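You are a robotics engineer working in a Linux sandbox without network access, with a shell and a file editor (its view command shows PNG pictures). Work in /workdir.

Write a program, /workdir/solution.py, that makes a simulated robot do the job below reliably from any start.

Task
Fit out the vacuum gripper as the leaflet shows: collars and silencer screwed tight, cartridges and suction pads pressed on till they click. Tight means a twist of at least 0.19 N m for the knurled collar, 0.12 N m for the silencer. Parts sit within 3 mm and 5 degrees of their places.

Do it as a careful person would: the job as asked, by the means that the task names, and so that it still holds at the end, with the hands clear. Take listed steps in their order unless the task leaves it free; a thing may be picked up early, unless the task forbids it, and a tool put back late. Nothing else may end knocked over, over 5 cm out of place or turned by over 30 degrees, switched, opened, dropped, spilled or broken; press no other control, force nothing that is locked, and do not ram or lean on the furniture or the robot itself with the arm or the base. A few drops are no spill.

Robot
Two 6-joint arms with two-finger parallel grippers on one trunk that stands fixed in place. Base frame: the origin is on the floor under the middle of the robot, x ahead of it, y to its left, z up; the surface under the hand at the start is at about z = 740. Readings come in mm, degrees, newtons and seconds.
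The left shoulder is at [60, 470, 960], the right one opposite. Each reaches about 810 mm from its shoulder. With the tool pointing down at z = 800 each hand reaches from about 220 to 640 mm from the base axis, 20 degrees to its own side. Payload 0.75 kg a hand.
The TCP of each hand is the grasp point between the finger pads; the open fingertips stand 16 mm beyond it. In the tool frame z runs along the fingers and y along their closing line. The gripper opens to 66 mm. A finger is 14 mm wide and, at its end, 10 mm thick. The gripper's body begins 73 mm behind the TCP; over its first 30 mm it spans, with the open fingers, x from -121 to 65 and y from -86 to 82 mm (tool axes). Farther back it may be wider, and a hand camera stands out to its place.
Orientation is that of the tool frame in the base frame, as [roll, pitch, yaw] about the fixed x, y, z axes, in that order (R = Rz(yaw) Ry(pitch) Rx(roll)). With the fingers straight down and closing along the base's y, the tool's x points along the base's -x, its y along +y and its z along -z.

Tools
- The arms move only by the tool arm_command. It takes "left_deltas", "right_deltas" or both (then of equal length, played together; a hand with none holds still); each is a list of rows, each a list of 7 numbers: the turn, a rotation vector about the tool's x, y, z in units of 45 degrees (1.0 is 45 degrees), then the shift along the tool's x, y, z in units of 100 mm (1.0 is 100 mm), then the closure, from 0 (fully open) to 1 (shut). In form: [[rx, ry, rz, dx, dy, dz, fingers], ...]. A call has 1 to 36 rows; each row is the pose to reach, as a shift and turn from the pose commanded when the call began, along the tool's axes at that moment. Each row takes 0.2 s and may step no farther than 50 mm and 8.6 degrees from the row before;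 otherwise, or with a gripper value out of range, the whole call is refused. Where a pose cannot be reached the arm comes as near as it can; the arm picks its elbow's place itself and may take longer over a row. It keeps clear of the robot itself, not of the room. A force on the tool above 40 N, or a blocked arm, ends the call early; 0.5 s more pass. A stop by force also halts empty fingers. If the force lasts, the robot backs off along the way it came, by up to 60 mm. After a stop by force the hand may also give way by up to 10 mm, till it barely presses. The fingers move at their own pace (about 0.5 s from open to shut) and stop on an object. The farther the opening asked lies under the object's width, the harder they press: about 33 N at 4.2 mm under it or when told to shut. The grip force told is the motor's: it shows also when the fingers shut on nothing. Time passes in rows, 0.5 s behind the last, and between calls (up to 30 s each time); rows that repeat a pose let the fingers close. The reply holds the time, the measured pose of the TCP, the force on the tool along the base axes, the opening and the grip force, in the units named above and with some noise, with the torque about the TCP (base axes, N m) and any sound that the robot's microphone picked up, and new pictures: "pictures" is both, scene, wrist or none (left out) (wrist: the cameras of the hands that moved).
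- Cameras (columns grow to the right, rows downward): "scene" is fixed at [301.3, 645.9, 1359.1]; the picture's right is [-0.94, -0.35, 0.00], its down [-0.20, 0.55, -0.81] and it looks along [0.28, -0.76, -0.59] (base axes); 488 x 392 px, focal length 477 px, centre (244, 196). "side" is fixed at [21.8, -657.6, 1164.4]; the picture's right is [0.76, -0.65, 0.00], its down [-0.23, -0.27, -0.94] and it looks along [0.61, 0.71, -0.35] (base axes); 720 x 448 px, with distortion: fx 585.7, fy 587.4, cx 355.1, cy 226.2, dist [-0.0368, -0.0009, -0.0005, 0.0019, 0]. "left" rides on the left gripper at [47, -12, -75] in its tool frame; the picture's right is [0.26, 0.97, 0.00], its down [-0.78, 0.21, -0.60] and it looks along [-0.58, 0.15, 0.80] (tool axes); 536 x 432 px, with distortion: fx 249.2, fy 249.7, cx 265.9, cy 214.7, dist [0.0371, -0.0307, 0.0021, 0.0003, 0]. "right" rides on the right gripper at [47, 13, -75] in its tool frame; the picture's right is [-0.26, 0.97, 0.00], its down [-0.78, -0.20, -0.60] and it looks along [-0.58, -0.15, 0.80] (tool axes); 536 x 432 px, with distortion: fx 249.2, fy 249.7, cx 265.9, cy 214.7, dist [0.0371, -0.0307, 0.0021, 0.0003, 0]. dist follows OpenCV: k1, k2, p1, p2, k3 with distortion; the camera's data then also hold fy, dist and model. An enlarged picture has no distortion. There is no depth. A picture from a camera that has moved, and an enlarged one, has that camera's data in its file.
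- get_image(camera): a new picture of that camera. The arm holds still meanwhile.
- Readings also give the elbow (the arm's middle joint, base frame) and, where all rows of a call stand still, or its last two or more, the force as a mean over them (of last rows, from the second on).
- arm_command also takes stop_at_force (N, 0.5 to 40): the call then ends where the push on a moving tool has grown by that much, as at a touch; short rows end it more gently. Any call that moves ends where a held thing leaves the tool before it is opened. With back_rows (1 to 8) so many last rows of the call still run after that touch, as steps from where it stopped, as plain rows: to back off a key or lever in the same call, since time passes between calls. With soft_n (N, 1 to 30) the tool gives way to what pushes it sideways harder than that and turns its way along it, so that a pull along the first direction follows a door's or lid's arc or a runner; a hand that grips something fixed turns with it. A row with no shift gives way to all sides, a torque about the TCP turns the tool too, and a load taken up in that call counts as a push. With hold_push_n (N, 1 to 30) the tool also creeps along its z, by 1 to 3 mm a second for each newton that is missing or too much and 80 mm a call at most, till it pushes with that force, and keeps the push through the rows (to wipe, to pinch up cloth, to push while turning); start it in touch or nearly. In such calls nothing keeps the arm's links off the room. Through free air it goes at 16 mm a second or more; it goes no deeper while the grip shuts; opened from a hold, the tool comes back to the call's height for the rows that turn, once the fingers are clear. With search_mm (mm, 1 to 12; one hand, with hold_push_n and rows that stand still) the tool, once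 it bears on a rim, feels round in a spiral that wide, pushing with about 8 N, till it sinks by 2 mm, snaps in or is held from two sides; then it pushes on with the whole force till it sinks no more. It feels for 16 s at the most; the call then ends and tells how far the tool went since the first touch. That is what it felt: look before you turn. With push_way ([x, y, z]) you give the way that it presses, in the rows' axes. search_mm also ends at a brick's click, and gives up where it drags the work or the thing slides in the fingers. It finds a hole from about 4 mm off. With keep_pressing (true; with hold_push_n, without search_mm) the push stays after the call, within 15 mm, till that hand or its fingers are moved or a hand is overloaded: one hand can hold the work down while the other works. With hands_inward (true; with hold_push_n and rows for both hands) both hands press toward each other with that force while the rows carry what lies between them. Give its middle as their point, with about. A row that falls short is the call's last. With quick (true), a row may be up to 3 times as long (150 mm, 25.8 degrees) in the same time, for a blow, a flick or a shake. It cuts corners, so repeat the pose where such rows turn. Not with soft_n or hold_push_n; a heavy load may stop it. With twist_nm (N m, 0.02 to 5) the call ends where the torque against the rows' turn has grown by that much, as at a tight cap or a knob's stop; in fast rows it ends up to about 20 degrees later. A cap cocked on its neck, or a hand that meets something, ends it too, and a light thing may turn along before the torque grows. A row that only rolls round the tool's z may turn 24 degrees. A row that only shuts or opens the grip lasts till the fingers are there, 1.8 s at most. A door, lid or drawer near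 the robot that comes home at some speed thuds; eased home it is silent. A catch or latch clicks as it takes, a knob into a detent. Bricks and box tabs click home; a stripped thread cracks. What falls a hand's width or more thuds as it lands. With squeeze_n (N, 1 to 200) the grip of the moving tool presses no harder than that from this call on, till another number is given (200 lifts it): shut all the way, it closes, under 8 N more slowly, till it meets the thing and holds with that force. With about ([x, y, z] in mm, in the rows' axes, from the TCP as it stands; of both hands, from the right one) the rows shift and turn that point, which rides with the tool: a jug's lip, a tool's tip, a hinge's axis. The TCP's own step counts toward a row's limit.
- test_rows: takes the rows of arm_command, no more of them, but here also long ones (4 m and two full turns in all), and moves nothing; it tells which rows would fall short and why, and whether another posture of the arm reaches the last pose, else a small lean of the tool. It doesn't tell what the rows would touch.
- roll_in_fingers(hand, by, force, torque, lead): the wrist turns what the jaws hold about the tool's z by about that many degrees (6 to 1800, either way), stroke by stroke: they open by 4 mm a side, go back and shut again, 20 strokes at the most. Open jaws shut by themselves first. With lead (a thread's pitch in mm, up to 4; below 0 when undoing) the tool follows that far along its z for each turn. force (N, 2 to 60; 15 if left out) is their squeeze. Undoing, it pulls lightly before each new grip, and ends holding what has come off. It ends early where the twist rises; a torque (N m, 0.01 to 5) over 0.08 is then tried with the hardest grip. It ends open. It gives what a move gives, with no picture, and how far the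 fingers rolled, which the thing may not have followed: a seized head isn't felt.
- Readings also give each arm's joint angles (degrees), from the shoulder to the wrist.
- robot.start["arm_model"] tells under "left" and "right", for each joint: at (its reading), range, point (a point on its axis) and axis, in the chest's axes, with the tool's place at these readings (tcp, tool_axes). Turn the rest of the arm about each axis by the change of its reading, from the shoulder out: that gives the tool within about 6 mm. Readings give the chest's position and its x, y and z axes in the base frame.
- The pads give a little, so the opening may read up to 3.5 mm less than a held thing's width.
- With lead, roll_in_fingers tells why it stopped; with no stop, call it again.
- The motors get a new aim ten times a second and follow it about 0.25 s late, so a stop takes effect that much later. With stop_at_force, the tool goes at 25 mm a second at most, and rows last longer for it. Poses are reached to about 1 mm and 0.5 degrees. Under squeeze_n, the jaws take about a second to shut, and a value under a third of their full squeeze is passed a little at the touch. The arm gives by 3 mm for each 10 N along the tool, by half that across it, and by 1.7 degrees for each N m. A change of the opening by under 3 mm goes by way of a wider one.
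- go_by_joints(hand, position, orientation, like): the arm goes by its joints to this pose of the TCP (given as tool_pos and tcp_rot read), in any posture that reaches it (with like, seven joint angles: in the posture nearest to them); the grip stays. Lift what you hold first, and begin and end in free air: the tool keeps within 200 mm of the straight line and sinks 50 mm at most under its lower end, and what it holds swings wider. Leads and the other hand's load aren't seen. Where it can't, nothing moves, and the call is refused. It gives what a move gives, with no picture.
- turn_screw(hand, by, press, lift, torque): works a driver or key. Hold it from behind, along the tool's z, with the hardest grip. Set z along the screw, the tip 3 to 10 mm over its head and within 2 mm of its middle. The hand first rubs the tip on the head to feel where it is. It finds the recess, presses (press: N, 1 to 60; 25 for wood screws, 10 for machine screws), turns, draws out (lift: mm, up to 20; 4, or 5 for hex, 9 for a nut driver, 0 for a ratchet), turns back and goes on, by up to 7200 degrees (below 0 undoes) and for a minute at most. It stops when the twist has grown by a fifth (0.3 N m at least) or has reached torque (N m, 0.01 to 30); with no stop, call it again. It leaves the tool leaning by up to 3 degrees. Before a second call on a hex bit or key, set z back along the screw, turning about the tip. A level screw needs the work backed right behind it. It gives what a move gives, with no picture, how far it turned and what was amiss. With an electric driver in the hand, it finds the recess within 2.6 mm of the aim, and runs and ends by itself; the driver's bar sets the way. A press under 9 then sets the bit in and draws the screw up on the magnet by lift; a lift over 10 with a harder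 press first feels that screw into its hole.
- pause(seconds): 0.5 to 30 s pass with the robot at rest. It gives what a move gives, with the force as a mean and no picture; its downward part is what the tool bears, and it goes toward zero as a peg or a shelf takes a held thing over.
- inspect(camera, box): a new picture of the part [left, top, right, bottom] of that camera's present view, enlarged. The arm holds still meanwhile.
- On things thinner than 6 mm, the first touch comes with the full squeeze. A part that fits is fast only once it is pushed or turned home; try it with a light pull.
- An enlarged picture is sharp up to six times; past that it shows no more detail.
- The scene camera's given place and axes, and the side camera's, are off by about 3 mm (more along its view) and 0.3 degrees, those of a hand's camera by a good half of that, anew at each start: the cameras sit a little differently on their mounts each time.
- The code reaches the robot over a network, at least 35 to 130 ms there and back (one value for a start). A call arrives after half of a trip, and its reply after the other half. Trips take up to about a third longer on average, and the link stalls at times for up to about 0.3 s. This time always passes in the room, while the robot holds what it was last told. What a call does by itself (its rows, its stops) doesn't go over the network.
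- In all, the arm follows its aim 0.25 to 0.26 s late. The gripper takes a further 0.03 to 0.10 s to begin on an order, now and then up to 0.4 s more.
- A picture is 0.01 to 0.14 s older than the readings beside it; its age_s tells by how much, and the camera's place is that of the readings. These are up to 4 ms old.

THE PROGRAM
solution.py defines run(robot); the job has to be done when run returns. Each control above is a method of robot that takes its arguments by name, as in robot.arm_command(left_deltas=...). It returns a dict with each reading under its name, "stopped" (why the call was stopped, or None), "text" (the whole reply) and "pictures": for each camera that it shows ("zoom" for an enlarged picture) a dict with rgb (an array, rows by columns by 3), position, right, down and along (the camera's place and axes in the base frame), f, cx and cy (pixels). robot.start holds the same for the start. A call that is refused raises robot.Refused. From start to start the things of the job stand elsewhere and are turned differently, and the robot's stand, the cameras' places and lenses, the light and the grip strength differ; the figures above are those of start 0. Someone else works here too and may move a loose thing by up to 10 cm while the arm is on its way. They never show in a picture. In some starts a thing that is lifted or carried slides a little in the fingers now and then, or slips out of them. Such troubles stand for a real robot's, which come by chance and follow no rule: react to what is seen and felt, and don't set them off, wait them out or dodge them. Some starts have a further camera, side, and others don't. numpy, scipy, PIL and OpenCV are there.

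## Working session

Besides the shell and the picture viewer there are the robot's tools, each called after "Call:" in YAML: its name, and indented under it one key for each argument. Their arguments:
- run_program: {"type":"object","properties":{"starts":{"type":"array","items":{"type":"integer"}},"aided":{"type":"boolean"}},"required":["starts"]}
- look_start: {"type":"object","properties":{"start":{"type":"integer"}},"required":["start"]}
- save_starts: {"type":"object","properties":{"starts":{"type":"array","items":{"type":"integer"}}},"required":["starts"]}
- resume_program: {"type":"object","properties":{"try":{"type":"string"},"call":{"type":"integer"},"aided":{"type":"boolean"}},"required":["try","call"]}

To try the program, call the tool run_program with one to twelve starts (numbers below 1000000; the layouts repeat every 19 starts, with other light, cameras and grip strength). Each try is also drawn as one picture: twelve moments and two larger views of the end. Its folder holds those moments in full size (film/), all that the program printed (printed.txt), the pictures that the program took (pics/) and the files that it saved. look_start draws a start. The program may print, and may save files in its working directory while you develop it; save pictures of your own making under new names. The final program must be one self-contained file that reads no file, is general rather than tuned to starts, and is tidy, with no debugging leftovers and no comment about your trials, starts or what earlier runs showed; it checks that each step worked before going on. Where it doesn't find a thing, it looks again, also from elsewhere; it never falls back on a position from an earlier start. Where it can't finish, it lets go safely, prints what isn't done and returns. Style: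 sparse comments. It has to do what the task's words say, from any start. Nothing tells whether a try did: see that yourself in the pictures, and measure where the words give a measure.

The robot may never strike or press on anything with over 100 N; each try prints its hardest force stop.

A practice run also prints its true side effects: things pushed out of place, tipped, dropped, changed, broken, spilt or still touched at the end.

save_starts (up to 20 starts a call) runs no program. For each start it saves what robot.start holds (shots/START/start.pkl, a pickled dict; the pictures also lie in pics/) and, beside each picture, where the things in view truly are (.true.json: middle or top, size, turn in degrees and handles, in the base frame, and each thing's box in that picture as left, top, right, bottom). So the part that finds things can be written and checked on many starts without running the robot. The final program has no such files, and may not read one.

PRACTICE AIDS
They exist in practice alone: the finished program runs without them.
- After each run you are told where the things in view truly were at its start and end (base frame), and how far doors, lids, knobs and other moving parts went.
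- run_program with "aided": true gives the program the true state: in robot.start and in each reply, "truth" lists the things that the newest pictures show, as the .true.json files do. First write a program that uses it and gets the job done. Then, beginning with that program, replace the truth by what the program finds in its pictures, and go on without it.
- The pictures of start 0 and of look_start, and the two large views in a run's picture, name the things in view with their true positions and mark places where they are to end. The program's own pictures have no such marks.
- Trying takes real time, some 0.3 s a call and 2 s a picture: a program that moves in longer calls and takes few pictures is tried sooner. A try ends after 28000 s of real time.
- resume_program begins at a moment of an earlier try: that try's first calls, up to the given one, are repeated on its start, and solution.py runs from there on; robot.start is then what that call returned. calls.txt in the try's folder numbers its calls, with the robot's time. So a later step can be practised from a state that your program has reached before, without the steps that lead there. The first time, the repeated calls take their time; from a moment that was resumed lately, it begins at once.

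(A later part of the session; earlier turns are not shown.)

Call:
run_program:
  starts: [8,11,13,15,14,17,18,21,24,25,28,31]
  aided: true

```text
start 8: the program ran to its end; ended at 1812 s after 1064 calls; force stops 0; side effects: none; picture: runs/020_start8/film.png
truly, at the start (base frame, mm): spacer sleeve middle [635.0, 248.0, 765.0], turned 76.0 degrees; spacer sleeve middle [620.0, 190.0, 765.0], turned 76.0 degrees; spacer sleeve middle [580.0, 262.0, 765.0], turned 76.0 degrees; spacer sleeve middle [566.0, 204.0, 765.0], turned 76.0 degrees; knurled collar middle [526.0, 275.0, 760.0], turned 76.0 degrees; large suction pad middle [477.0, -196.0, 772.0], turned 116.0 degrees; knurled collar middle [511.0, 217.0, 760.0], turned 76.0 degrees; large suction pad middle [442.0, -293.0, 772.0], turned 116.0 degrees; knurled collar middle [472.0, 289.0, 760.0], turned 76.0 degrees; small suction pad middle [509.0, -261.0, 772.0], turned 116.0 degrees; knurled collar middle [457.0, 231.0, 760.0], turned 76.0 degrees; small suction pad middle [411.0, -228.0, 772.0], turned 116.0 degrees; silencer middle [569.0, -192.0, 784.0], turned 116.0 degrees; ejector cartridge middle [548.0, -148.0, 771.0], turned 116.0 degrees; filter cartridge middle [590.0, -235.0, 768.0], turned 116.0 degrees; sleeve board middle [546.0, 239.0, 750.0], turned -104.0 degrees
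truly, at the end (base frame, mm): spacer sleeve middle [561.0, -68.0, 815.0], turned 26.0 degrees; spacer sleeve middle [460.0, -68.0, 815.0], turned 58.0 degrees; spacer sleeve middle [460.0, 108.0, 815.0], turned 79.0 degrees; spacer sleeve middle [560.0, 108.0, 815.0], turned 73.0 degrees; knurled collar middle [560.0, -68.0, 832.0], turned 11.0 degrees; large suction pad middle [460.0, 108.0, 858.0], turned 137.0 degrees; knurled collar middle [460.0, -68.0, 832.0], turned 43.0 degrees; large suction pad middle [561.0, 108.0, 858.0], turned -157.0 degrees; knurled collar middle [460.0, 108.0, 832.0], turned 44.0 degrees; small suction pad middle [460.0, -68.0, 858.0], turned 136.0 degrees; knurled collar middle [560.0, 108.0, 832.0], turned 64.0 degrees; small suction pad middle [560.0, -68.0, 858.0], turned 119.0 degrees; silencer middle [510.0, 20.0, 822.0], turned 133.0 degrees; ejector cartridge middle [510.0, 64.0, 809.0], turned 173.0 degrees; filter cartridge middle [510.0, -24.0, 806.0], turned 138.0 degrees; brown mailer front wall middle [405.0, -670.0, 741.0], turned to 0.0 degrees (shut 90.0, open 0.0)
truly, parts that move: brown mailer front wall turns from 90 (shut) to 0 (open) degrees: 0 at the start, 0 to 0 on the way, 0 at the end

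start 11: the program ran to its end; ended at 1797 s after 1088 calls; force stops 0; side effects: none; picture: runs/020_start11/film.png
truly, at the start (base frame, mm): spacer sleeve middle [594.0, 179.0, 765.0], turned 58.0 degrees; spacer sleeve middle [563.0, 128.0, 765.0], turned 58.0 degrees; spacer sleeve middle [547.0, 208.0, 765.0], turned 58.0 degrees; spacer sleeve middle [515.0, 157.0, 765.0], turned 58.0 degrees; knurled collar middle [499.0, 238.0, 760.0], turned 58.0 degrees; large suction pad middle [525.0, -129.0, 772.0], turned 79.0 degrees; knurled collar middle [468.0, 187.0, 760.0], turned 58.0 degrees; large suction pad middle [439.0, -186.0, 772.0], turned 79.0 degrees; knurled collar middle [451.0, 267.0, 760.0], turned 58.0 degrees; small suction pad middle [512.0, -200.0, 772.0], turned 79.0 degrees; knurled collar middle [420.0, 216.0, 760.0], turned 58.0 degrees; small suction pad middle [453.0, -115.0, 772.0], turned 79.0 degrees; silencer middle [601.0, -180.0, 784.0], turned 79.0 degrees; ejector cartridge middle [610.0, -133.0, 771.0], turned 79.0 degrees; filter cartridge middle [592.0, -227.0, 768.0], turned 79.0 degrees; pad board middle [523.0, -165.0, 753.0], turned -101.0 degrees
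truly, at the end (base frame, mm): spacer sleeve middle [460.0, -68.0, 815.0], turned 34.0 degrees; spacer sleeve middle [560.0, -68.0, 815.0], turned 100.0 degrees; spacer sleeve middle [560.0, 107.0, 815.0], turned 55.0 degrees; spacer sleeve middle [460.0, 108.0, 815.0], turned 112.0 degrees; knurled collar middle [460.0, -68.0, 832.0], turned 22.0 degrees; large suction pad middle [460.0, 108.0, 858.0], turned 76.0 degrees; knurled collar middle [560.0, -68.0, 832.0], turned -17.0 degrees; large suction pad middle [559.0, 108.0, 858.0], turned 174.0 degrees; knurled collar middle [460.0, 108.0, 832.0], turned 32.0 degrees; small suction pad middle [460.0, -68.0, 858.0], turned 93.0 degrees; knurled collar middle [560.0, 108.0, 832.0], turned 47.0 degrees; small suction pad middle [560.0, -68.0, 858.0], turned 74.0 degrees; silencer middle [510.0, 20.0, 822.0], turned 99.0 degrees; ejector cartridge middle [510.0, 64.0, 809.0], turned 89.0 degrees; filter cartridge middle [510.0, -24.0, 806.0], turned 100.0 degrees; brown mailer front wall middle [405.0, -670.0, 741.0], turned to 0.0 degrees (shut 90.0, open 0.0)
truly, parts that move: brown mailer front wall turns from 90 (shut) to 0 (open) degrees: 0 at the start, 0 to 0 on the way, 0 at the end

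start 13: the program ran to its end; ended at 2727 s after 1609 calls; force stops 0; side effects: none; picture: runs/020_start13/film.png
truly, at the start (base frame, mm): spacer sleeve middle [599.0, 285.0, 765.0], turned 120.0 degrees; spacer sleeve middle [629.0, 233.0, 765.0], turned 120.0 degrees; spacer sleeve middle [550.0, 257.0, 765.0], turned 120.0 degrees; spacer sleeve middle [580.0, 205.0, 765.0], turned 120.0 degrees; knurled collar middle [502.0, 229.0, 760.0], turned 120.0 degrees; large suction pad middle [561.0, -194.0, 772.0], turned 110.0 degrees; knurled collar middle [532.0, 177.0, 760.0], turned 120.0 degrees; large suction pad middle [516.0, -287.0, 772.0], turned 110.0 degrees; knurled collar middle [453.0, 201.0, 760.0], turned 120.0 degrees; small suction pad middle [586.0, -262.0, 772.0], turned 110.0 degrees; knurled collar middle [483.0, 149.0, 760.0], turned 120.0 degrees; small suction pad middle [492.0, -219.0, 772.0], turned 110.0 degrees; silencer middle [653.0, -200.0, 784.0], turned 110.0 degrees; ejector cartridge middle [636.0, -154.0, 771.0], turned 110.0 degrees; filter cartridge middle [669.0, -245.0, 768.0], turned 110.0 degrees; sleeve board middle [541.0, 217.0, 750.0], turned -60.0 degrees
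truly, at the end (base frame, mm): spacer sleeve middle [560.0, -67.0, 815.0], turned 51.0 degrees; spacer sleeve middle [460.0, -68.0, 815.0], turned 88.0 degrees; spacer sleeve middle [460.0, 108.0, 815.0], turned 102.0 degrees; spacer sleeve middle [560.0, 108.0, 815.0], turned 106.0 degrees; knurled collar middle [460.0, 108.0, 832.0], turned 83.0 degrees; large suction pad middle [460.0, 109.0, 858.0], turned 136.0 degrees; knurled collar middle [460.0, -68.0, 832.0], turned 96.0 degrees; large suction pad middle [560.0, 108.0, 858.0], turned -138.0 degrees; knurled collar middle [560.0, 108.0, 832.0], turned -47.0 degrees; small suction pad middle [460.0, -68.0, 858.0], turned 134.0 degrees; knurled collar middle [560.0, -68.0, 832.0], turned 116.0 degrees; small suction pad middle [560.0, -68.0, 858.0], turned 118.0 degrees; silencer middle [510.0, 20.0, 822.0], turned 132.0 degrees; ejector cartridge middle [510.0, 64.0, 809.0], turned 133.0 degrees; filter cartridge middle [510.0, -24.0, 806.0], turned 135.0 degrees; brown mailer front wall middle [406.0, -670.0, 741.0], turned to 0.0 degrees (shut 90.0, open 0.0)
truly, parts that move: brown mailer front wall turns from 90 (shut) to 0 (open) degrees: 0 at the start, 0 to 0 on the way, 0 at the end

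start 15: the program ran to its end; ended at 1379 s after 858 calls; force stops 0; side effects: none; picture: runs/020_start15/film.png
truly, at the start (base frame, mm): spacer sleeve middle [455.0, 96.0, 765.0], turned 92.0 degrees; spacer sleeve middle [457.0, 36.0, 765.0], turned 92.0 degrees; spacer sleeve middle [399.0, 94.0, 765.0], turned 92.0 degrees; spacer sleeve middle [401.0, 34.0, 765.0], turned 92.0 degrees; knurled collar middle [343.0, 92.0, 760.0], turned 92.0 degrees; large suction pad middle [417.0, -293.0, 772.0], turned 112.0 degrees; knurled collar middle [345.0, 32.0, 760.0], turned 92.0 degrees; large suction pad middle [376.0, -388.0, 772.0], turned 112.0 degrees; knurled collar middle [287.0, 90.0, 760.0], turned 92.0 degrees; small suction pad middle [445.0, -360.0, 772.0], turned 112.0 degrees; knurled collar middle [289.0, 30.0, 760.0], turned 92.0 degrees; small suction pad middle [349.0, -321.0, 772.0], turned 112.0 degrees; silencer middle [509.0, -295.0, 784.0], turned 112.0 degrees; ejector cartridge middle [491.0, -250.0, 771.0], turned 112.0 degrees; filter cartridge middle [527.0, -339.0, 768.0], turned 112.0 degrees; sleeve board middle [372.0, 63.0, 750.0], turned -88.0 degrees
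truly, at the end (base frame, mm): spacer sleeve middle [310.0, -218.0, 815.0], turned 81.0 degrees; spacer sleeve middle [410.0, -218.0, 815.0], turned 77.0 degrees; spacer sleeve middle [310.0, -42.0, 815.0], turned 93.0 degrees; spacer sleeve middle [410.0, -42.0, 815.0], turned 70.0 degrees; knurled collar middle [310.0, -218.0, 832.0], turned 57.0 degrees; large suction pad middle [310.0, -42.0, 858.0], turned 106.0 degrees; knurled collar middle [410.0, -218.0, 832.0], turned 0.0 degrees; large suction pad middle [410.0, -41.0, 858.0], turned 149.0 degrees; knurled collar middle [310.0, -42.0, 832.0], turned 82.0 degrees; small suction pad middle [310.0, -218.0, 858.0], turned 142.0 degrees; knurled collar middle [410.0, -42.0, 832.0], turned 64.0 degrees; small suction pad middle [411.0, -218.0, 858.0], turned 113.0 degrees; silencer middle [360.0, -130.0, 822.0], turned 143.0 degrees; ejector cartridge middle [361.0, -85.0, 810.0], turned 137.0 degrees; filter cartridge middle [360.0, -174.0, 806.0], turned 154.0 degrees; brown mailer left front ear middle [257.0, -715.0, 741.0], turned to -0.0 degrees (shut 90.0, open 0.0)
truly, parts that move: brown mailer left front ear turns from 90 (shut) to 0 (open) degrees: -0 at the start, -0 to -0 on the way, -0 at the end

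start 14: the program ran to its end; ended at 1810 s after 1086 calls; force stops 0; side effects: none; picture: runs/020_start14/film.png
truly, at the start (base frame, mm): spacer sleeve middle [596.0, 310.0, 765.0], turned 108.0 degrees; spacer sleeve middle [615.0, 253.0, 765.0], turned 108.0 degrees; spacer sleeve middle [543.0, 293.0, 765.0], turned 108.0 degrees; spacer sleeve middle [562.0, 236.0, 765.0], turned 108.0 degrees; knurled collar middle [490.0, 275.0, 760.0], turned 108.0 degrees; large suction pad middle [537.0, -140.0, 772.0], turned 90.0 degrees; knurled collar middle [509.0, 218.0, 760.0], turned 108.0 degrees; large suction pad middle [462.0, -211.0, 772.0], turned 90.0 degrees; knurled collar middle [437.0, 258.0, 760.0], turned 108.0 degrees; small suction pad middle [536.0, -212.0, 772.0], turned 90.0 degrees; knurled collar middle [455.0, 201.0, 760.0], turned 108.0 degrees; small suction pad middle [463.0, -139.0, 772.0], turned 90.0 degrees; silencer middle [621.0, -176.0, 784.0], turned 90.0 degrees; ejector cartridge middle [621.0, -128.0, 771.0], turned 90.0 degrees; filter cartridge middle [620.0, -224.0, 768.0], turned 90.0 degrees; pad board middle [541.0, -176.0, 753.0], turned -90.0 degrees
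truly, at the end (base frame, mm): spacer sleeve middle [560.0, -68.0, 815.0], turned 104.0 degrees; spacer sleeve middle [460.0, -68.0, 815.0], turned 73.0 degrees; spacer sleeve middle [460.0, 108.0, 815.0], turned 85.0 degrees; spacer sleeve middle [560.0, 108.0, 815.0], turned 95.0 degrees; knurled collar middle [560.0, -68.0, 832.0], turned 47.0 degrees; large suction pad middle [460.0, 108.0, 858.0], turned 148.0 degrees; knurled collar middle [460.0, -68.0, 832.0], turned 71.0 degrees; large suction pad middle [560.0, 108.0, 858.0], turned -170.0 degrees; knurled collar middle [460.0, 108.0, 832.0], turned 86.0 degrees; small suction pad middle [460.0, -68.0, 858.0], turned 106.0 degrees; knurled collar middle [560.0, 108.0, 832.0], turned 90.0 degrees; small suction pad middle [560.0, -68.0, 858.0], turned 89.0 degrees; silencer middle [510.0, 20.0, 822.0], turned 109.0 degrees; ejector cartridge middle [510.0, 64.0, 809.0], turned 112.0 degrees; filter cartridge middle [510.0, -24.0, 806.0], turned 111.0 degrees; brown mailer front wall middle [405.0, -670.0, 741.0], turned to 0.0 degrees (shut 90.0, open 0.0)
truly, parts that move: brown mailer front wall turns from 90 (shut) to 0 (open) degrees: 0 at the start, 0 to 0 on the way, 0 at the end

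start 17: the program ran to its end; ended at 1794 s after 1067 calls; force stops 0; side effects: none; picture: runs/020_start17/film.png
truly, at the start (base frame, mm): spacer sleeve middle [570.0, 211.0, 765.0], turned 81.0 degrees; spacer sleeve middle [561.0, 152.0, 765.0], turned 81.0 degrees; spacer sleeve middle [515.0, 220.0, 765.0], turned 81.0 degrees; spacer sleeve middle [506.0, 161.0, 765.0], turned 81.0 degrees; knurled collar middle [460.0, 229.0, 760.0], turned 81.0 degrees; large suction pad middle [597.0, -129.0, 772.0], turned 100.0 degrees; knurled collar middle [450.0, 169.0, 760.0], turned 81.0 degrees; large suction pad middle [536.0, -213.0, 772.0], turned 100.0 degrees; knurled collar middle [404.0, 237.0, 760.0], turned 81.0 degrees; small suction pad middle [609.0, -200.0, 772.0], turned 100.0 degrees; knurled collar middle [395.0, 178.0, 760.0], turned 81.0 degrees; small suction pad middle [524.0, -142.0, 772.0], turned 100.0 degrees; silencer middle [685.0, -151.0, 784.0], turned 100.0 degrees; ejector cartridge middle [677.0, -103.0, 771.0], turned 100.0 degrees; filter cartridge middle [694.0, -198.0, 768.0], turned 100.0 degrees; brown mailer right front ear middle [407.0, -775.0, 741.0], turned to -0.0 degrees (shut 90.0, open 0.0)
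truly, at the end (base frame, mm): spacer sleeve middle [460.0, 108.0, 815.0], turned 73.0 degrees; spacer sleeve middle [460.0, -68.0, 815.0], turned 79.0 degrees; spacer sleeve middle [560.0, 108.0, 815.0], turned 74.0 degrees; spacer sleeve middle [561.0, -68.0, 815.0], turned 151.0 degrees; knurled collar middle [560.0, -68.0, 832.0], turned 16.0 degrees; large suction pad middle [461.0, 108.0, 858.0], turned 122.0 degrees; knurled collar middle [460.0, -68.0, 832.0], turned -12.0 degrees; large suction pad middle [560.0, 108.0, 858.0], turned -155.0 degrees; knurled collar middle [460.0, 108.0, 832.0], turned 61.0 degrees; small suction pad middle [560.0, -68.0, 858.0], turned 114.0 degrees; knurled collar middle [560.0, 108.0, 832.0], turned 75.0 degrees; small suction pad middle [460.0, -68.0, 858.0], turned 136.0 degrees; silencer middle [510.0, 20.0, 822.0], turned 121.0 degrees; ejector cartridge middle [676.0, -104.0, 771.0], turned 100.0 degrees; filter cartridge middle [510.0, -24.0, 806.0], turned 121.0 degrees; brown mailer front wall middle [405.0, -670.0, 741.0], turned to 0.0 degrees (shut 90.0, open 0.0)
truly, parts that move: brown mailer right front ear turns from 90 (shut) to 0 (open) degrees: -0 at the start, -0 to -0 on the way, -0 at the end; brown mailer front wall turns from 90 (shut) to 0 (open) degrees: 0 at the start, 0 to 0 on the way, 0 at the end

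start 18: the program ran to its end; ended at 1869 s after 1144 calls; force stops 0; side effects: none; picture: runs/020_start18/film.png
truly, at the start (base frame, mm): spacer sleeve middle [596.0, 297.0, 765.0], turned 120.0 degrees; spacer sleeve middle [626.0, 245.0, 765.0], turned 120.0 degrees; spacer sleeve middle [548.0, 270.0, 765.0], turned 120.0 degrees; spacer sleeve middle [577.0, 218.0, 765.0], turned 120.0 degrees; knurled collar middle [499.0, 242.0, 760.0], turned 120.0 degrees; large suction pad middle [520.0, -205.0, 772.0], turned 76.0 degrees; knurled collar middle [528.0, 190.0, 760.0], turned 120.0 degrees; large suction pad middle [430.0, -257.0, 772.0], turned 76.0 degrees; knurled collar middle [450.0, 215.0, 760.0], turned 120.0 degrees; small suction pad middle [502.0, -275.0, 772.0], turned 76.0 degrees; knurled collar middle [480.0, 162.0, 760.0], turned 120.0 degrees; small suction pad middle [448.0, -187.0, 772.0], turned 76.0 degrees; silencer middle [592.0, -261.0, 784.0], turned 76.0 degrees; ejector cartridge middle [604.0, -214.0, 771.0], turned 76.0 degrees; filter cartridge middle [581.0, -307.0, 768.0], turned 76.0 degrees; sleeve board middle [538.0, 230.0, 750.0], turned -60.0 degrees
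truly, at the end (base frame, mm): spacer sleeve middle [560.0, -68.0, 815.0], turned 121.0 degrees; spacer sleeve middle [460.0, -68.0, 815.0], turned 87.0 degrees; spacer sleeve middle [460.0, 108.0, 815.0], turned 116.0 degrees; spacer sleeve middle [560.0, 108.0, 815.0], turned 120.0 degrees; knurled collar middle [560.0, -68.0, 832.0], turned 51.0 degrees; large suction pad middle [460.0, 108.0, 858.0], turned 137.0 degrees; knurled collar middle [460.0, 108.0, 832.0], turned 87.0 degrees; large suction pad middle [560.0, 108.0, 858.0], turned 178.0 degrees; knurled collar middle [560.0, 108.0, 832.0], turned 107.0 degrees; small suction pad middle [460.0, -68.0, 858.0], turned 98.0 degrees; knurled collar middle [460.0, -68.0, 832.0], turned 87.0 degrees; small suction pad middle [560.0, -68.0, 858.0], turned 77.0 degrees; silencer middle [510.0, 20.0, 822.0], turned 101.0 degrees; ejector cartridge middle [511.0, 64.0, 809.0], turned 153.0 degrees; filter cartridge middle [510.0, -24.0, 806.0], turned 103.0 degrees; brown mailer front wall middle [405.0, -670.0, 741.0], turned to 0.0 degrees (shut 90.0, open 0.0)
truly, parts that move: brown mailer front wall turns from 90 (shut) to 0 (open) degrees: 0 at the start, 0 to 0 on the way, 0 at the end

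start 21: the program ran to its end; ended at 1708 s after 981 calls; force stops 0; side effects: none; picture: runs/020_start21/film.png
truly, at the start (base frame, mm): spacer sleeve middle [633.0, 230.0, 765.0], turned 69.0 degrees; spacer sleeve middle [612.0, 174.0, 765.0], turned 69.0 degrees; spacer sleeve middle [581.0, 250.0, 765.0], turned 69.0 degrees; spacer sleeve middle [559.0, 194.0, 765.0], turned 69.0 degrees; knurled collar middle [529.0, 270.0, 760.0], turned 69.0 degrees; large suction pad middle [567.0, -155.0, 772.0], turned 101.0 degrees; knurled collar middle [507.0, 214.0, 760.0], turned 69.0 degrees; large suction pad middle [509.0, -241.0, 772.0], turned 101.0 degrees; knurled collar middle [476.0, 290.0, 760.0], turned 69.0 degrees; small suction pad middle [581.0, -226.0, 772.0], turned 101.0 degrees; knurled collar middle [455.0, 234.0, 760.0], turned 69.0 degrees; small suction pad middle [494.0, -170.0, 772.0], turned 101.0 degrees; silencer middle [656.0, -174.0, 784.0], turned 101.0 degrees; ejector cartridge middle [647.0, -127.0, 771.0], turned 101.0 degrees; filter cartridge middle [666.0, -221.0, 768.0], turned 101.0 degrees; pad board middle [578.0, -190.0, 753.0], turned -79.0 degrees
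truly, at the end (base frame, mm): spacer sleeve middle [560.0, -68.0, 815.0], turned 13.0 degrees; spacer sleeve middle [460.0, -67.0, 815.0], turned 57.0 degrees; spacer sleeve middle [460.0, 108.0, 815.0], turned 70.0 degrees; spacer sleeve middle [560.0, 108.0, 815.0], turned 62.0 degrees; knurled collar middle [460.0, -68.0, 832.0], turned 26.0 degrees; large suction pad middle [460.0, 108.0, 858.0], turned 136.0 degrees; knurled collar middle [460.0, 108.0, 832.0], turned 30.0 degrees; large suction pad middle [560.0, 108.0, 858.0], turned -173.0 degrees; knurled collar middle [560.0, 108.0, 832.0], turned 30.0 degrees; small suction pad middle [580.0, -226.0, 772.0], turned 101.0 degrees; knurled collar middle [445.0, 222.0, 760.0], turned 129.0 degrees; small suction pad middle [460.0, -67.0, 858.0], turned 113.0 degrees; silencer middle [510.0, 20.0, 822.0], turned -18.0 degrees; ejector cartridge middle [510.0, 64.0, 809.0], turned 124.0 degrees; filter cartridge middle [510.0, -24.0, 806.0], turned 124.0 degrees; brown mailer front wall middle [406.0, -670.0, 741.0], turned to 0.0 degrees (shut 90.0, open 0.0)
truly, parts that move: brown mailer front wall turns from 90 (shut) to 0 (open) degrees: 0 at the start, 0 to 0 on the way, 0 at the end

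start 24: the program ran to its end; ended at 3138 s after 1963 calls; force stops 0; side effects: none; picture: runs/020_start24/film.png
truly, at the start (base frame, mm): spacer sleeve middle [576.0, 223.0, 765.0], turned 88.0 degrees; spacer sleeve middle [574.0, 163.0, 765.0], turned 88.0 degrees; spacer sleeve middle [520.0, 225.0, 765.0], turned 88.0 degrees; spacer sleeve middle [518.0, 165.0, 765.0], turned 88.0 degrees; knurled collar middle [464.0, 227.0, 760.0], turned 88.0 degrees; large suction pad middle [585.0, -208.0, 772.0], turned 88.0 degrees; knurled collar middle [462.0, 167.0, 760.0], turned 88.0 degrees; large suction pad middle [508.0, -277.0, 772.0], turned 88.0 degrees; knurled collar middle [408.0, 228.0, 760.0], turned 88.0 degrees; small suction pad middle [582.0, -280.0, 772.0], turned 88.0 degrees; knurled collar middle [406.0, 169.0, 760.0], turned 88.0 degrees; small suction pad middle [511.0, -205.0, 772.0], turned 88.0 degrees; silencer middle [668.0, -247.0, 784.0], turned 88.0 degrees; ejector cartridge middle [670.0, -199.0, 771.0], turned 88.0 degrees; filter cartridge middle [666.0, -295.0, 768.0], turned 88.0 degrees; brown mailer front wall middle [406.0, -670.0, 741.0], turned to 0.0 degrees (shut 90.0, open 0.0)
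truly, at the end (base frame, mm): spacer sleeve middle [460.0, 108.0, 815.0], turned 76.0 degrees; spacer sleeve middle [460.0, -68.0, 815.0], turned 65.0 degrees; spacer sleeve middle [559.0, 108.0, 815.0], turned 78.0 degrees; spacer sleeve middle [561.0, -67.0, 815.0], turned 154.0 degrees; knurled collar middle [560.0, -68.0, 832.0], turned 3.0 degrees; large suction pad middle [460.0, 108.0, 858.0], turned 126.0 degrees; knurled collar middle [460.0, -68.0, 832.0], turned 50.0 degrees; large suction pad middle [560.0, 108.0, 858.0], turned 178.0 degrees; knurled collar middle [460.0, 108.0, 832.0], turned 62.0 degrees; small suction pad middle [582.0, -280.0, 772.0], turned 88.0 degrees; knurled collar middle [560.0, 108.0, 832.0], turned 82.0 degrees; small suction pad middle [460.0, -68.0, 858.0], turned 103.0 degrees; silencer middle [510.0, 20.0, 822.0], turned 115.0 degrees; ejector cartridge middle [510.0, 64.0, 809.0], turned 131.0 degrees; filter cartridge middle [510.0, -23.0, 806.0], turned 120.0 degrees; brown mailer front wall middle [406.0, -670.0, 741.0], turned to 0.0 degrees (shut 90.0, open 0.0)
truly, parts that move: brown mailer front wall turns from 90 (shut) to 0 (open) degrees: 0 at the start, 0 to 0 on the way, 0 at the end

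start 25: the program ran to its end; ended at 1824 s after 1129 calls; force stops 0; side effects: none; picture: runs/020_start25/film.png
truly, at the start (base frame, mm): spacer sleeve middle [661.0, 219.0, 765.0], turned 73.0 degrees; spacer sleeve middle [644.0, 162.0, 765.0], turned 73.0 degrees; spacer sleeve middle [608.0, 235.0, 765.0], turned 73.0 degrees; spacer sleeve middle [590.0, 178.0, 765.0], turned 73.0 degrees; knurled collar middle [554.0, 251.0, 760.0], turned 73.0 degrees; large suction pad middle [506.0, -214.0, 772.0], turned 75.0 degrees; knurled collar middle [537.0, 194.0, 760.0], turned 73.0 degrees; large suction pad middle [416.0, -264.0, 772.0], turned 75.0 degrees; knurled collar middle [500.0, 267.0, 760.0], turned 73.0 degrees; small suction pad middle [487.0, -283.0, 772.0], turned 75.0 degrees; knurled collar middle [483.0, 210.0, 760.0], turned 73.0 degrees; small suction pad middle [435.0, -194.0, 772.0], turned 75.0 degrees; silencer middle [578.0, -271.0, 784.0], turned 75.0 degrees; ejector cartridge middle [590.0, -225.0, 771.0], turned 75.0 degrees; filter cartridge middle [565.0, -317.0, 768.0], turned 75.0 degrees; pad board middle [500.0, -250.0, 753.0], turned -105.0 degrees
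truly, at the end (base frame, mm): spacer sleeve middle [560.0, -68.0, 815.0], turned 58.0 degrees; spacer sleeve middle [460.0, -68.0, 815.0], turned 61.0 degrees; spacer sleeve middle [560.0, 108.0, 815.0], turned 60.0 degrees; spacer sleeve middle [460.0, 108.0, 815.0], turned 68.0 degrees; knurled collar middle [560.0, -68.0, 832.0], turned 4.0 degrees; large suction pad middle [460.0, 108.0, 858.0], turned 135.0 degrees; knurled collar middle [460.0, -68.0, 832.0], turned 43.0 degrees; large suction pad middle [560.0, 108.0, 858.0], turned 178.0 degrees; knurled collar middle [460.0, 108.0, 832.0], turned 46.0 degrees; small suction pad middle [460.0, -69.0, 858.0], turned 96.0 degrees; knurled collar middle [560.0, 108.0, 832.0], turned 62.0 degrees; small suction pad middle [560.0, -68.0, 858.0], turned 76.0 degrees; silencer middle [510.0, 20.0, 822.0], turned -49.0 degrees; ejector cartridge middle [510.0, 64.0, 809.0], turned 141.0 degrees; filter cartridge middle [510.0, -24.0, 806.0], turned 103.0 degrees; brown mailer front wall middle [405.0, -670.0, 741.0], turned to 0.0 degrees (shut 90.0, open 0.0)
truly, parts that move: brown mailer front wall turns from 90 (shut) to 0 (open) degrees: 0 at the start, 0 to 0 on the way, 0 at the end

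start 28: the program ran to its end; ended at 1777 s after 1122 calls; force stops 0; side effects: none; picture: runs/020_start28/film.png
truly, at the start (base frame, mm): spacer sleeve middle [586.0, 256.0, 765.0], turned 80.0 degrees; spacer sleeve middle [576.0, 197.0, 765.0], turned 80.0 degrees; spacer sleeve middle [531.0, 266.0, 765.0], turned 80.0 degrees; spacer sleeve middle [521.0, 207.0, 765.0], turned 80.0 degrees; knurled collar middle [476.0, 276.0, 760.0], turned 80.0 degrees; large suction pad middle [533.0, -161.0, 772.0], turned 77.0 degrees; knurled collar middle [466.0, 217.0, 760.0], turned 80.0 degrees; large suction pad middle [445.0, -215.0, 772.0], turned 77.0 degrees; knurled collar middle [421.0, 286.0, 760.0], turned 80.0 degrees; small suction pad middle [517.0, -231.0, 772.0], turned 77.0 degrees; knurled collar middle [411.0, 226.0, 760.0], turned 80.0 degrees; small suction pad middle [461.0, -145.0, 772.0], turned 77.0 degrees; silencer middle [607.0, -215.0, 784.0], turned 77.0 degrees; ejector cartridge middle [618.0, -168.0, 771.0], turned 77.0 degrees; filter cartridge middle [596.0, -262.0, 768.0], turned 77.0 degrees; pad board middle [529.0, -197.0, 753.0], turned -103.0 degrees
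truly, at the end (base frame, mm): spacer sleeve middle [560.0, -68.0, 815.0], turned 76.0 degrees; spacer sleeve middle [460.0, 108.0, 815.0], turned 71.0 degrees; spacer sleeve middle [559.0, 108.0, 815.0], turned 77.0 degrees; knurled collar middle [560.0, -68.0, 832.0], turned 11.0 degrees; large suction pad middle [460.0, 108.0, 858.0], turned 151.0 degrees; large suction pad middle [560.0, 108.0, 859.0], turned 177.0 degrees; knurled collar middle [460.0, 108.0, 832.0], turned 56.0 degrees; small suction pad middle [460.0, -68.0, 858.0], turned 96.0 degrees; knurled collar middle [560.0, 108.0, 832.0], turned 67.0 degrees; small suction pad middle [560.0, -68.0, 858.0], turned 76.0 degrees; silencer middle [510.0, 20.0, 822.0], turned 100.0 degrees; ejector cartridge middle [510.0, 64.0, 809.0], turned 115.0 degrees; filter cartridge middle [510.0, -24.0, 806.0], turned 101.0 degrees; brown mailer front wall middle [405.0, -670.0, 741.0], turned to 0.0 degrees (shut 90.0, open 0.0); brown mailer right front ear middle [407.0, -775.0, 741.0], turned to -0.0 degrees (shut 90.0, open 0.0); brown mailer left front ear middle [407.0, -565.0, 741.0], turned to -0.0 degrees (shut 90.0, open 0.0)
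truly, parts that move: brown mailer front wall turns from 90 (shut) to 0 (open) degrees: 0 at the start, 0 to 0 on the way, 0 at the end; brown mailer right front ear turns from 90 (shut) to 0 (open) degrees: -0 at the start, -0 to -0 on the way, -0 at the end; brown mailer left front ear turns from 90 (shut) to 0 (open) degrees: -0 at the start, -0 to -0 on the way, -0 at the end

start 31: the program ran to its end; ended at 1837 s after 1123 calls; force stops 0; side effects: none; picture: runs/020_start31/film.png
truly, at the start (base frame, mm): spacer sleeve middle [546.0, 281.0, 765.0], turned 69.0 degrees; spacer sleeve middle [525.0, 225.0, 765.0], turned 69.0 degrees; spacer sleeve middle [493.0, 301.0, 765.0], turned 69.0 degrees; spacer sleeve middle [472.0, 244.0, 765.0], turned 69.0 degrees; knurled collar middle [441.0, 320.0, 760.0], turned 69.0 degrees; large suction pad middle [514.0, -95.0, 772.0], turned 67.0 degrees; knurled collar middle [420.0, 264.0, 760.0], turned 69.0 degrees; large suction pad middle [418.0, -133.0, 772.0], turned 67.0 degrees; knurled collar middle [388.0, 340.0, 760.0], turned 69.0 degrees; small suction pad middle [486.0, -162.0, 772.0], turned 67.0 degrees; knurled collar middle [367.0, 284.0, 760.0], turned 69.0 degrees; small suction pad middle [445.0, -67.0, 772.0], turned 67.0 degrees; silencer middle [577.0, -161.0, 784.0], turned 67.0 degrees; ejector cartridge middle [596.0, -116.0, 771.0], turned 67.0 degrees; filter cartridge middle [559.0, -205.0, 768.0], turned 67.0 degrees; sleeve board middle [457.0, 282.0, 750.0], turned -111.0 degrees
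truly, at the end (base frame, mm): spacer sleeve middle [360.0, 208.0, 815.0], turned 48.0 degrees; spacer sleeve middle [460.0, 208.0, 815.0], turned 64.0 degrees; spacer sleeve middle [460.0, 32.0, 815.0], turned 61.0 degrees; spacer sleeve middle [360.0, 32.0, 815.0], turned 127.0 degrees; knurled collar middle [360.0, 208.0, 832.0], turned 37.0 degrees; large suction pad middle [360.0, 208.0, 858.0], turned 126.0 degrees; knurled collar middle [360.0, 32.0, 832.0], turned 89.0 degrees; large suction pad middle [349.0, -62.0, 758.0], turned 56.0 degrees; knurled collar middle [460.0, 208.0, 832.0], turned 47.0 degrees; small suction pad middle [361.0, 32.0, 858.0], turned 91.0 degrees; knurled collar middle [460.0, 32.0, 832.0], turned 45.0 degrees; small suction pad middle [460.0, 32.0, 858.0], turned 71.0 degrees; silencer middle [410.0, 120.0, 822.0], turned 83.0 degrees; ejector cartridge middle [410.0, 164.0, 809.0], turned 101.0 degrees; filter cartridge middle [410.0, 76.0, 806.0], turned 97.0 degrees; brown mailer right front ear middle [307.0, -675.0, 741.0], turned to -0.0 degrees (shut 90.0, open 0.0)
truly, parts that move: brown mailer right front ear turns from 90 (shut) to 0 (open) degrees: -0 at the start, -0 to -0 on the way, -0 at the end
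```

```bash
cd /workdir; for s in 8 11 13 15 14 17 18 21 24 25 28 31; do echo "== $s"; grep -E "TROUBLE|SEARCH|found|END|thud|done False|Traceback|not done" runs/020_start$s/out.txt | cut -c1-260; done
```

```text
== 8
#924 t1634 TROUBLE the right hand cannot reach there ['deliver', 'insert', 'bring', 'travel', 'joints_along', 'solve']
#1064 t1812 END [('large', 3), ('small', 3)]
== 11
#655 t1111 TROUBLE stopped in row 19 (right hand): the held thing left the tool; the commanded pose is now the measured one ['tighten', 'screw', 'roll', 'play']
#1088 t1797 END []
== 13
#1609 t2727 END [('large', 3)]
== 15
#858 t1378 END [('small', 3), ('eject', 3)]
== 14
#1086 t1810 END [('large', 3)]
== 17
#100 t202 TROUBLE no way to bring a ejector ['fetch', 'route']
#105 t218 TROUBLE no way to bring a ejector ['fetch', 'route']
#107 t227 TROUBLE no way to bring a ejector ['fetch', 'route']
#109 t239 TROUBLE no way to bring a ejector ['fetch', 'route']
#111 t250 TROUBLE no way to bring a ejector ['fetch', 'route']
#113 t260 TROUBLE no way to bring a ejector ['fetch', 'route']
#115 t272 TROUBLE no way to bring a ejector ['fetch', 'route']
#117 t284 TROUBLE no way to bring a ejector ['fetch', 'route']
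#117 t284 done False
#252 t493 TROUBLE the sleeve is not where it was ['fetch', 'grasp', 'pinch', 'see']
#261 t507 SEARCH sleeve [398.5  19.5 740. ]
#262 t507   found [425.5  86.  740. ] [0. 0. 1.] None [([460.0, 108.0, 815.0], 0), ([561.0, 152.0, 765.0], 0), ([560.0, 108.0, 815.0], 0), ([427.0, 89.0, 751.0], 0)]
#415 t754 TROUBLE stopped in row 10 (left hand): the held thing left the tool; the commanded pose is now the measured one ['tighten', 'screw', 'roll', 'play']
not done: ejector at (0, 44)
#1067 t1794 END [('large', 3), ('large', 3)]
== 18
#1144 t1868 END [('eject', 3)]
== 21
#429 t668 TROUBLE stopped in row 9 (left hand): the held thing left the tool; the commanded pose is now the measured one ['deliver', 'insert', 'bring', 'travel', 'drive', 'play']
#433 t675 SEARCH collar [463.  228.2 927.4]
#435 t675   found [460.1 234.2 754. ] [0. 0. 1.] sleeve board [([527.0, 271.0, 760.0], 0), ([506.0, 215.0, 760.0], 0), ([475.0, 291.0, 760.0], 0), ([445.0, 222.0, 760.0], 0)]
#647 t1057 TROUBLE the collar is not where it was ['fetch', 'grasp', 'see']
#655 t1067 SEARCH collar [460.  234.1 754. ]
#657 t1067   found [460.  234.1 754. ] [0. 0. 1.] sleeve board [([527.0, 271.0, 760.0], 0), ([460.0, 108.0, 832.0], 0), ([560.0, 108.0, 832.0], 0), ([445.0, 222.0, 760.0], 0)]
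#659 t1093 TROUBLE the collar is not where it was ['fetch', 'grasp', 'see']
#667 t1104 SEARCH collar [460.  234.1 754. ]
#669 t1104   found [460.  234.1 754. ] [0. 0. 1.] sleeve board [([527.0, 271.0, 760.0], 0), ([460.0, 108.0, 832.0], 0), ([560.0, 108.0, 832.0], 0), ([445.0, 222.0, 760.0], 0)]
#671 t1130 TROUBLE the collar is not where it was ['fetch', 'grasp', 'see']
#679 t1140 SEARCH collar [460.  234.2 754. ]
#681 t1140   found [460.  234.2 754. ] [0. 0. 1.] sleeve board [([527.0, 271.0, 760.0], 0), ([460.0, 108.0, 832.0], 0), ([560.0, 108.0, 832.0], 0), ([445.0, 222.0, 760.0], 0)]
#683 t1165 TROUBLE the collar is not where it was ['fetch', 'grasp', 'see']
#691 t1176 SEARCH collar [460.  234.1 754. ]
#692 t1176   found [460.  234.1 754. ] [0. 0. 1.] sleeve board [([527.0, 271.0, 760.0], 0), ([460.0, 108.0, 832.0], 0), ([560.0, 108.0, 832.0], 0), ([445.0, 222.0, 760.0], 0)]
#694 t1200 TROUBLE the collar is not where it was ['fetch', 'grasp', 'see']
#703 t1212 SEARCH collar [459.9 234.2 754. ]
#708 t1212   found [459.9 234.2 754. ] [0. 0. 1.] sleeve board [([527.0, 271.0, 760.0], 0), ([460.0, 108.0, 832.0], 0), ([560.0, 108.0, 832.0], 0), ([445.0, 222.0, 760.0], 0)]
#710 t1238 TROUBLE the collar is not where it was ['fetch', 'grasp', 'see']
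#718 t1249 SEARCH collar [460.  234.2 754. ]
#723 t1249   found [460.  234.2 754. ] [0. 0. 1.] sleeve board [([527.0, 271.0, 760.0], 0), ([460.0, 108.0, 832.0], 0), ([560.0, 108.0, 832.0], 0), ([445.0, 222.0, 760.0], 0)]
#725 t1276 TROUBLE the collar is not where it was ['fetch', 'grasp', 'see']
#733 t1287 SEARCH collar [460.  234.2 754. ]
#735 t1287   found [460.  234.2 754. ] [0. 0. 1.] sleeve board [([527.0, 271.0, 760.0], 0), ([460.0, 108.0, 832.0], 0), ([560.0, 108.0, 832.0], 0), ([445.0, 222.0, 760.0], 0)]
#737 t1312 TROUBLE the collar is not where it was ['fetch', 'grasp', 'see']
#737 t1312 done False
not done: collar at (50, -88), small pad at (50, -88)
#981 t1708 END []
== 24
#67 t149 TROUBLE stopped in row 2 (left hand): the arm was blocked (hand on something outside); the commanded pose is now the measured one ['tighten', 'screw', 'lower', 'shift', 'play']
#746 t1226 TROUBLE stopped in row 15 (right hand): the held thing left the tool; the commanded pose is now the measured one ['tighten', 'screw', 'roll', 'play']
#1147 t1852 TROUBLE stopped in row 9 (right hand): the held thing left the tool; the commanded pose is now the measured one ['tighten', 'screw', 'roll', 'play']
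#1308 t2101 TROUBLE stopped in row 19 (right hand): the held thing left the tool; the commanded pose is now the measured one ['tighten', 'screw', 'roll', 'play']
#1339 t2146 TROUBLE stopped in row 11 (right hand): the held thing left the tool; the commanded pose is now the measured one ['tighten', 'screw', 'roll', 'play']
#1489 t2382 TROUBLE stopped in row 16 (right hand): the held thing left the tool; the commanded pose is now the measured one ['tighten', 'screw', 'roll', 'play']
#1491 t2384 TROUBLE stopped in row 2 (right hand): the held thing left the tool; the commanded pose is now the measured one ['withdraw', 'ease', 'play']
#1595 t2537 TROUBLE stopped in row 12 (right hand): the held thing left the tool; the commanded pose is now the measured one ['tighten', 'screw', 'roll', 'play']
#1671 t2649 TROUBLE stopped in row 10 (right hand): the held thing left the tool; the commanded pose is now the measured one ['tighten', 'screw', 'roll', 'play']
#1671 t2649 done False
#1691 t2697 TROUBLE the collar has left the fingers ['deliver']
#1692 t2698 TROUBLE stopped in row 1 (left hand): the held thing left the tool; the commanded pose is now the measured one ['withdraw', 'play']
#1699 t2708 SEARCH collar [460.5 168.8 777.4]
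#1700 t2708   found [461.7 170.2 754. ] [0. 0. 1.] sleeve board [([560.0, -68.0, 832.0], 0), ([461.0, 167.0, 760.0], 0), ([460.0, 108.0, 832.0], 0), ([560.0, 108.0, 832.0], 0)]
not done: collar at (50, -88), small pad at (50, -88)
#1963 t3138 END []
== 25
#428 t702 TROUBLE stopped in row 17 (left hand): the held thing left the tool; the commanded pose is now the measured one ['tighten', 'screw', 'roll', 'play']
#1129 t1824 END [('small', 3)]
== 28
#85 t181 TROUBLE stopped in row 17 (left hand): the held thing left the tool; the commanded pose is now the measured one ['tighten', 'screw', 'roll', 'play']
#1122 t1777 END []
== 31
#621 t1047 TROUBLE stopped in row 9 (left hand): the held thing left the tool; the commanded pose is now the measured one ['tighten', 'screw', 'roll', 'play']
#776 t1313 TROUBLE the large pad is not where it was ['fetch', 'grasp', 'pinch', 'see']
#785 t1327 SEARCH large pad [293.5 -27.3 740. ]
#786 t1327   found [339.3 -59.3 776. ] [ 0. -0. -1.] None [([513.0, -96.0, 772.0], 0), ([349.0, -61.0, 758.0], 180)]
#801 t1352 TROUBLE the fingers did not close on the large pad ['fetch', 'grasp', 'pinch']
#809 t1366 SEARCH large pad [340.2 -58.6 776. ]
#810 t1366   found [339.5 -59.4 776. ] [ 0. -0. -1.] None [([513.0, -96.0, 772.0], 0), ([349.0, -61.0, 758.0], 180)]
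#830 t1395 TROUBLE the fingers did not close on the large pad ['fetch', 'grasp', 'pinch']
#838 t1410 SEARCH large pad [339.9 -58.6 776. ]
#839 t1410   found [339.5 -59.4 776. ] [ 0. -0. -1.] None [([513.0, -96.0, 772.0], 0), ([349.0, -61.0, 758.0], 180)]
#853 t1433 TROUBLE the fingers did not close on the large pad ['fetch', 'grasp', 'pinch']
#862 t1447 SEARCH large pad [339.8 -58.5 776. ]
#863 t1447   found [339.1 -59.8 776. ] [ 0. -0. -1.] None [([513.0, -96.0, 772.0], 0), ([349.0, -62.0, 758.0], 180)]
#878 t1472 TROUBLE the fingers did not close on the large pad ['fetch', 'grasp', 'pinch']
#886 t1485 SEARCH large pad [340.1 -59.  776. ]
#887 t1485   found [339.1 -59.8 776. ] [ 0. -0. -1.] None [([513.0, -96.0, 772.0], 0), ([349.0, -62.0, 758.0], 180)]
#897 t1504 TROUBLE the fingers did not close on the large pad ['fetch', 'grasp', 'pinch']
#905 t1518 SEARCH large pad [339.4 -59.  776. ]
#906 t1518   found [339.1 -59.8 776. ] [ 0. -0. -1.] None [([513.0, -96.0, 772.0], 0), ([349.0, -62.0, 758.0], 180)]
#925 t1546 TROUBLE the fingers did not close on the large pad ['fetch', 'grasp', 'pinch']
#933 t1559 SEARCH large pad [340.1 -59.  776. ]
#934 t1559   found [339.1 -59.8 776. ] [ 0. -0. -1.] None [([513.0, -96.0, 772.0], 0), ([349.0, -62.0, 758.0], 180)]
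#947 t1581 TROUBLE the fingers did not close on the large pad ['fetch', 'grasp', 'pinch']
#947 t1581 done False
not done: large pad at (50, 88)
#1123 t1837 END [('large', 180), ('small', 3)]
```

```bash
cd /workdir; awk -F'[# ]' '$2>=735 && $2<=803' runs/020_start31/out.txt | cut -c1-250; cat sl.py
```

```text
#738 t1241   roll -50..-36 (0.28,) STOP tw -0.05 o 23.1 22.3 F 1.7
#742 t1246   roll -50..-34 (0.28,) STOP tw -0.11 o 23.9 22.3 F 1.0
#744 t1248 screwed True tilt 2
#746 t1252  look 0.71 n760 [ 0.2 -0.2  0.3] [-0. -0.  0.] collar 0.74 frame 0.71 pad board 0.46
#746 t1252   gauge 0.74 n44 z22.7 lean [-0.  0.] home 22 true knurled  [360.0, 32.0, 832.0] d[ 8.7 -2.2 -0.7] yaw 89.0 tilt 0
#746 t1252 done True
#746 t1252 ===== large pad (50, 88)
#746 t1252 route 2.7s right [291.5 -28.  740. ]
#749 t1268  look 0.79 n439 [-1.5 -1.2 -1.1] [ 0.1 -0.   0.2] large pad 0.78 pad board 0.79
#749 t1268 PICK right large pad [ 408.7 -131.4  754. ] tilt 0 
#751 t1270  look 0.79 n357 [0.3 0.5 1. ] [0.  0.1 0. ] large pad 0.75 pad board 0.74
#753 t1272   lower 2 calls [-0.1  0.9 -0.4] F 1.8
#758 t1278   lower 5 calls [ 0.2 -0.2  1.9] F 1.6
#759 t1279   held o 39.8 [-0.5 -0.  -1.8]
#762 t1282   lift 3 calls [-2.1 -2.  20.2] o 39.8
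#762 t1282 SET [291.5 -28.  740. ] tilt 0
#764 t1287  look 0.66 n484 [-0.5  1.5  2.7] [-0.2  0.2  0.1] collar 0.70 frame 0.69 sleeve board 0.57 pad board 0.45
#764 t1287   grip 0.78 n53 [-0.2  0.1 -0. ] [ 0.1 -0.4] o 39.8 true large su [300.0, -27.0, 797.0] d[ 8.5 -2.1 -1.1] yaw 86.0 tilt 1
#766 t1289  look 0.65 n207 [-0.6 -0.9 -1.4] [ 0.  -0.3 -0.3] frame 0.69 sleeve board 0.40 pad board 0.48
#766 t1289   grip 0.81 n53 [-0. -0.  0.] [-0. -0.] o 39.8 true large su [301.0, -30.0, 768.0] d[ 9.5 -1.5 -0. ] yaw 86.0 tilt 0
#767 t1290   lower 1 calls [-1.5  0.5 -0.7] F 2.0
#769 t1292   sink 2 calls [ 1.4 -0.6 -0.8] F 6.6
#771 t1294 route 0.0s left None
#774 t1311  look 0.63 n228 [ 0.5  0.3 -0.3] [0.8 0.  0.3] large pad 0.90 frame 0.26 pad board 0.56
#774 t1311 PICK left large pad [293.5 -27.3 740. ] tilt 0 
#776 t1313  look 0.33 n153 [-0.  0. -0.] [-0.  0. -0.] 
#776 t1313 TROUBLE the large pad is not where it was ['fetch', 'grasp', 'pinch', 'see']
#781 t1318   lift 4 calls [ 0.8  0.6 26.1] o 56.2
#785 t1327 boards moved [array([ 0.7, -1.5, -0.7]), array([-1.6, -0.5,  0.2])]
#785 t1327 SEARCH large pad [293.5 -27.3 740. ]
#786 t1327   sightings [(np.float64(0.65), [339.0, -59.0, 776.0], -1), (np.float64(0.62), [348.0, -59.0, 740.0], 1), (np.float64(0.36), [362.0, -69.0, 761.0], 0), (np.float64(0.31), [363.0, -54.0, 761.0], 0)]
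#786 t1327   found [339.3 -59.3 776. ] [ 0. -0. -1.] None [([513.0, -96.0, 772.0], 0), ([349.0, -61.0, 758.0], 180)]
#786 t1327 route 0.1s left None
#788 t1337  look 0.69 n435 [-0.4 -1.3  0.1] [-0.  -0.  -0.4] large pad 0.69 frame 0.34 pad board 0.64
#788 t1337 PICK left large pad [340.5 -59.3 776. ] tilt 9 
#790 t1340  look 0.69 n343 [0.3 1.4 0.8] [-0.2 -0.3  0. ] large pad 0.69 frame 0.62 pad board 0.54
#792 t1342   lower 2 calls [-0.7  0.8  2.5] F -2.1
#800 t1350   lower 8 calls [-0.4  0.5 -0.8] F -3.6
#801 t1352 TROUBLE the fingers did not close on the large pad ['fetch', 'grasp', 'pinch']
import pickle,sys,numpy as np
np.set_printoptions(precision=1,suppress=True,linewidth=220)
run,a,b,kind=sys.argv[1],int(sys.argv[2]),int(sys.argv[3]),sys.argv[4]
m,L,_,_=pickle.load(open(f'runs/{run}/log.pkl','rb'))
for n,name,k,r in L:
    if a<=n<=b and name=='arm_command':
        h='left' if 'left_deltas' in k else 'right'; rows=np.array(k[h+'_deltas']); p=np.array(r[h+'_tool_pos'])
        T=[t for t in r.get('truth') or [] if 'centre' in t and kind in t['name']]
        t=min(T,key=lambda t:np.linalg.norm(t['centre']-p)) if T else None
        print(n,h[0],len(rows),(rows[-1,:6]*[45,45,45,100,100,100]).round(),'c%.2f'%rows[-1,6],*['%s=%s'%(a[:5],b) for a,b in k.items() if 'deltas' not in a and a!='push_way'],p.round(),'F',np.array(r[h+'_wrist_force']).round(),'o',r[h+'_opening'],'g%.0f'%r[h+'_finger_force'],t and (np.array(t['centre']).astype(int).tolist(),int(t['yaw']),t['tilt']),r.get('heard') or '',(r.get('stopped') or '')[-25:])
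```

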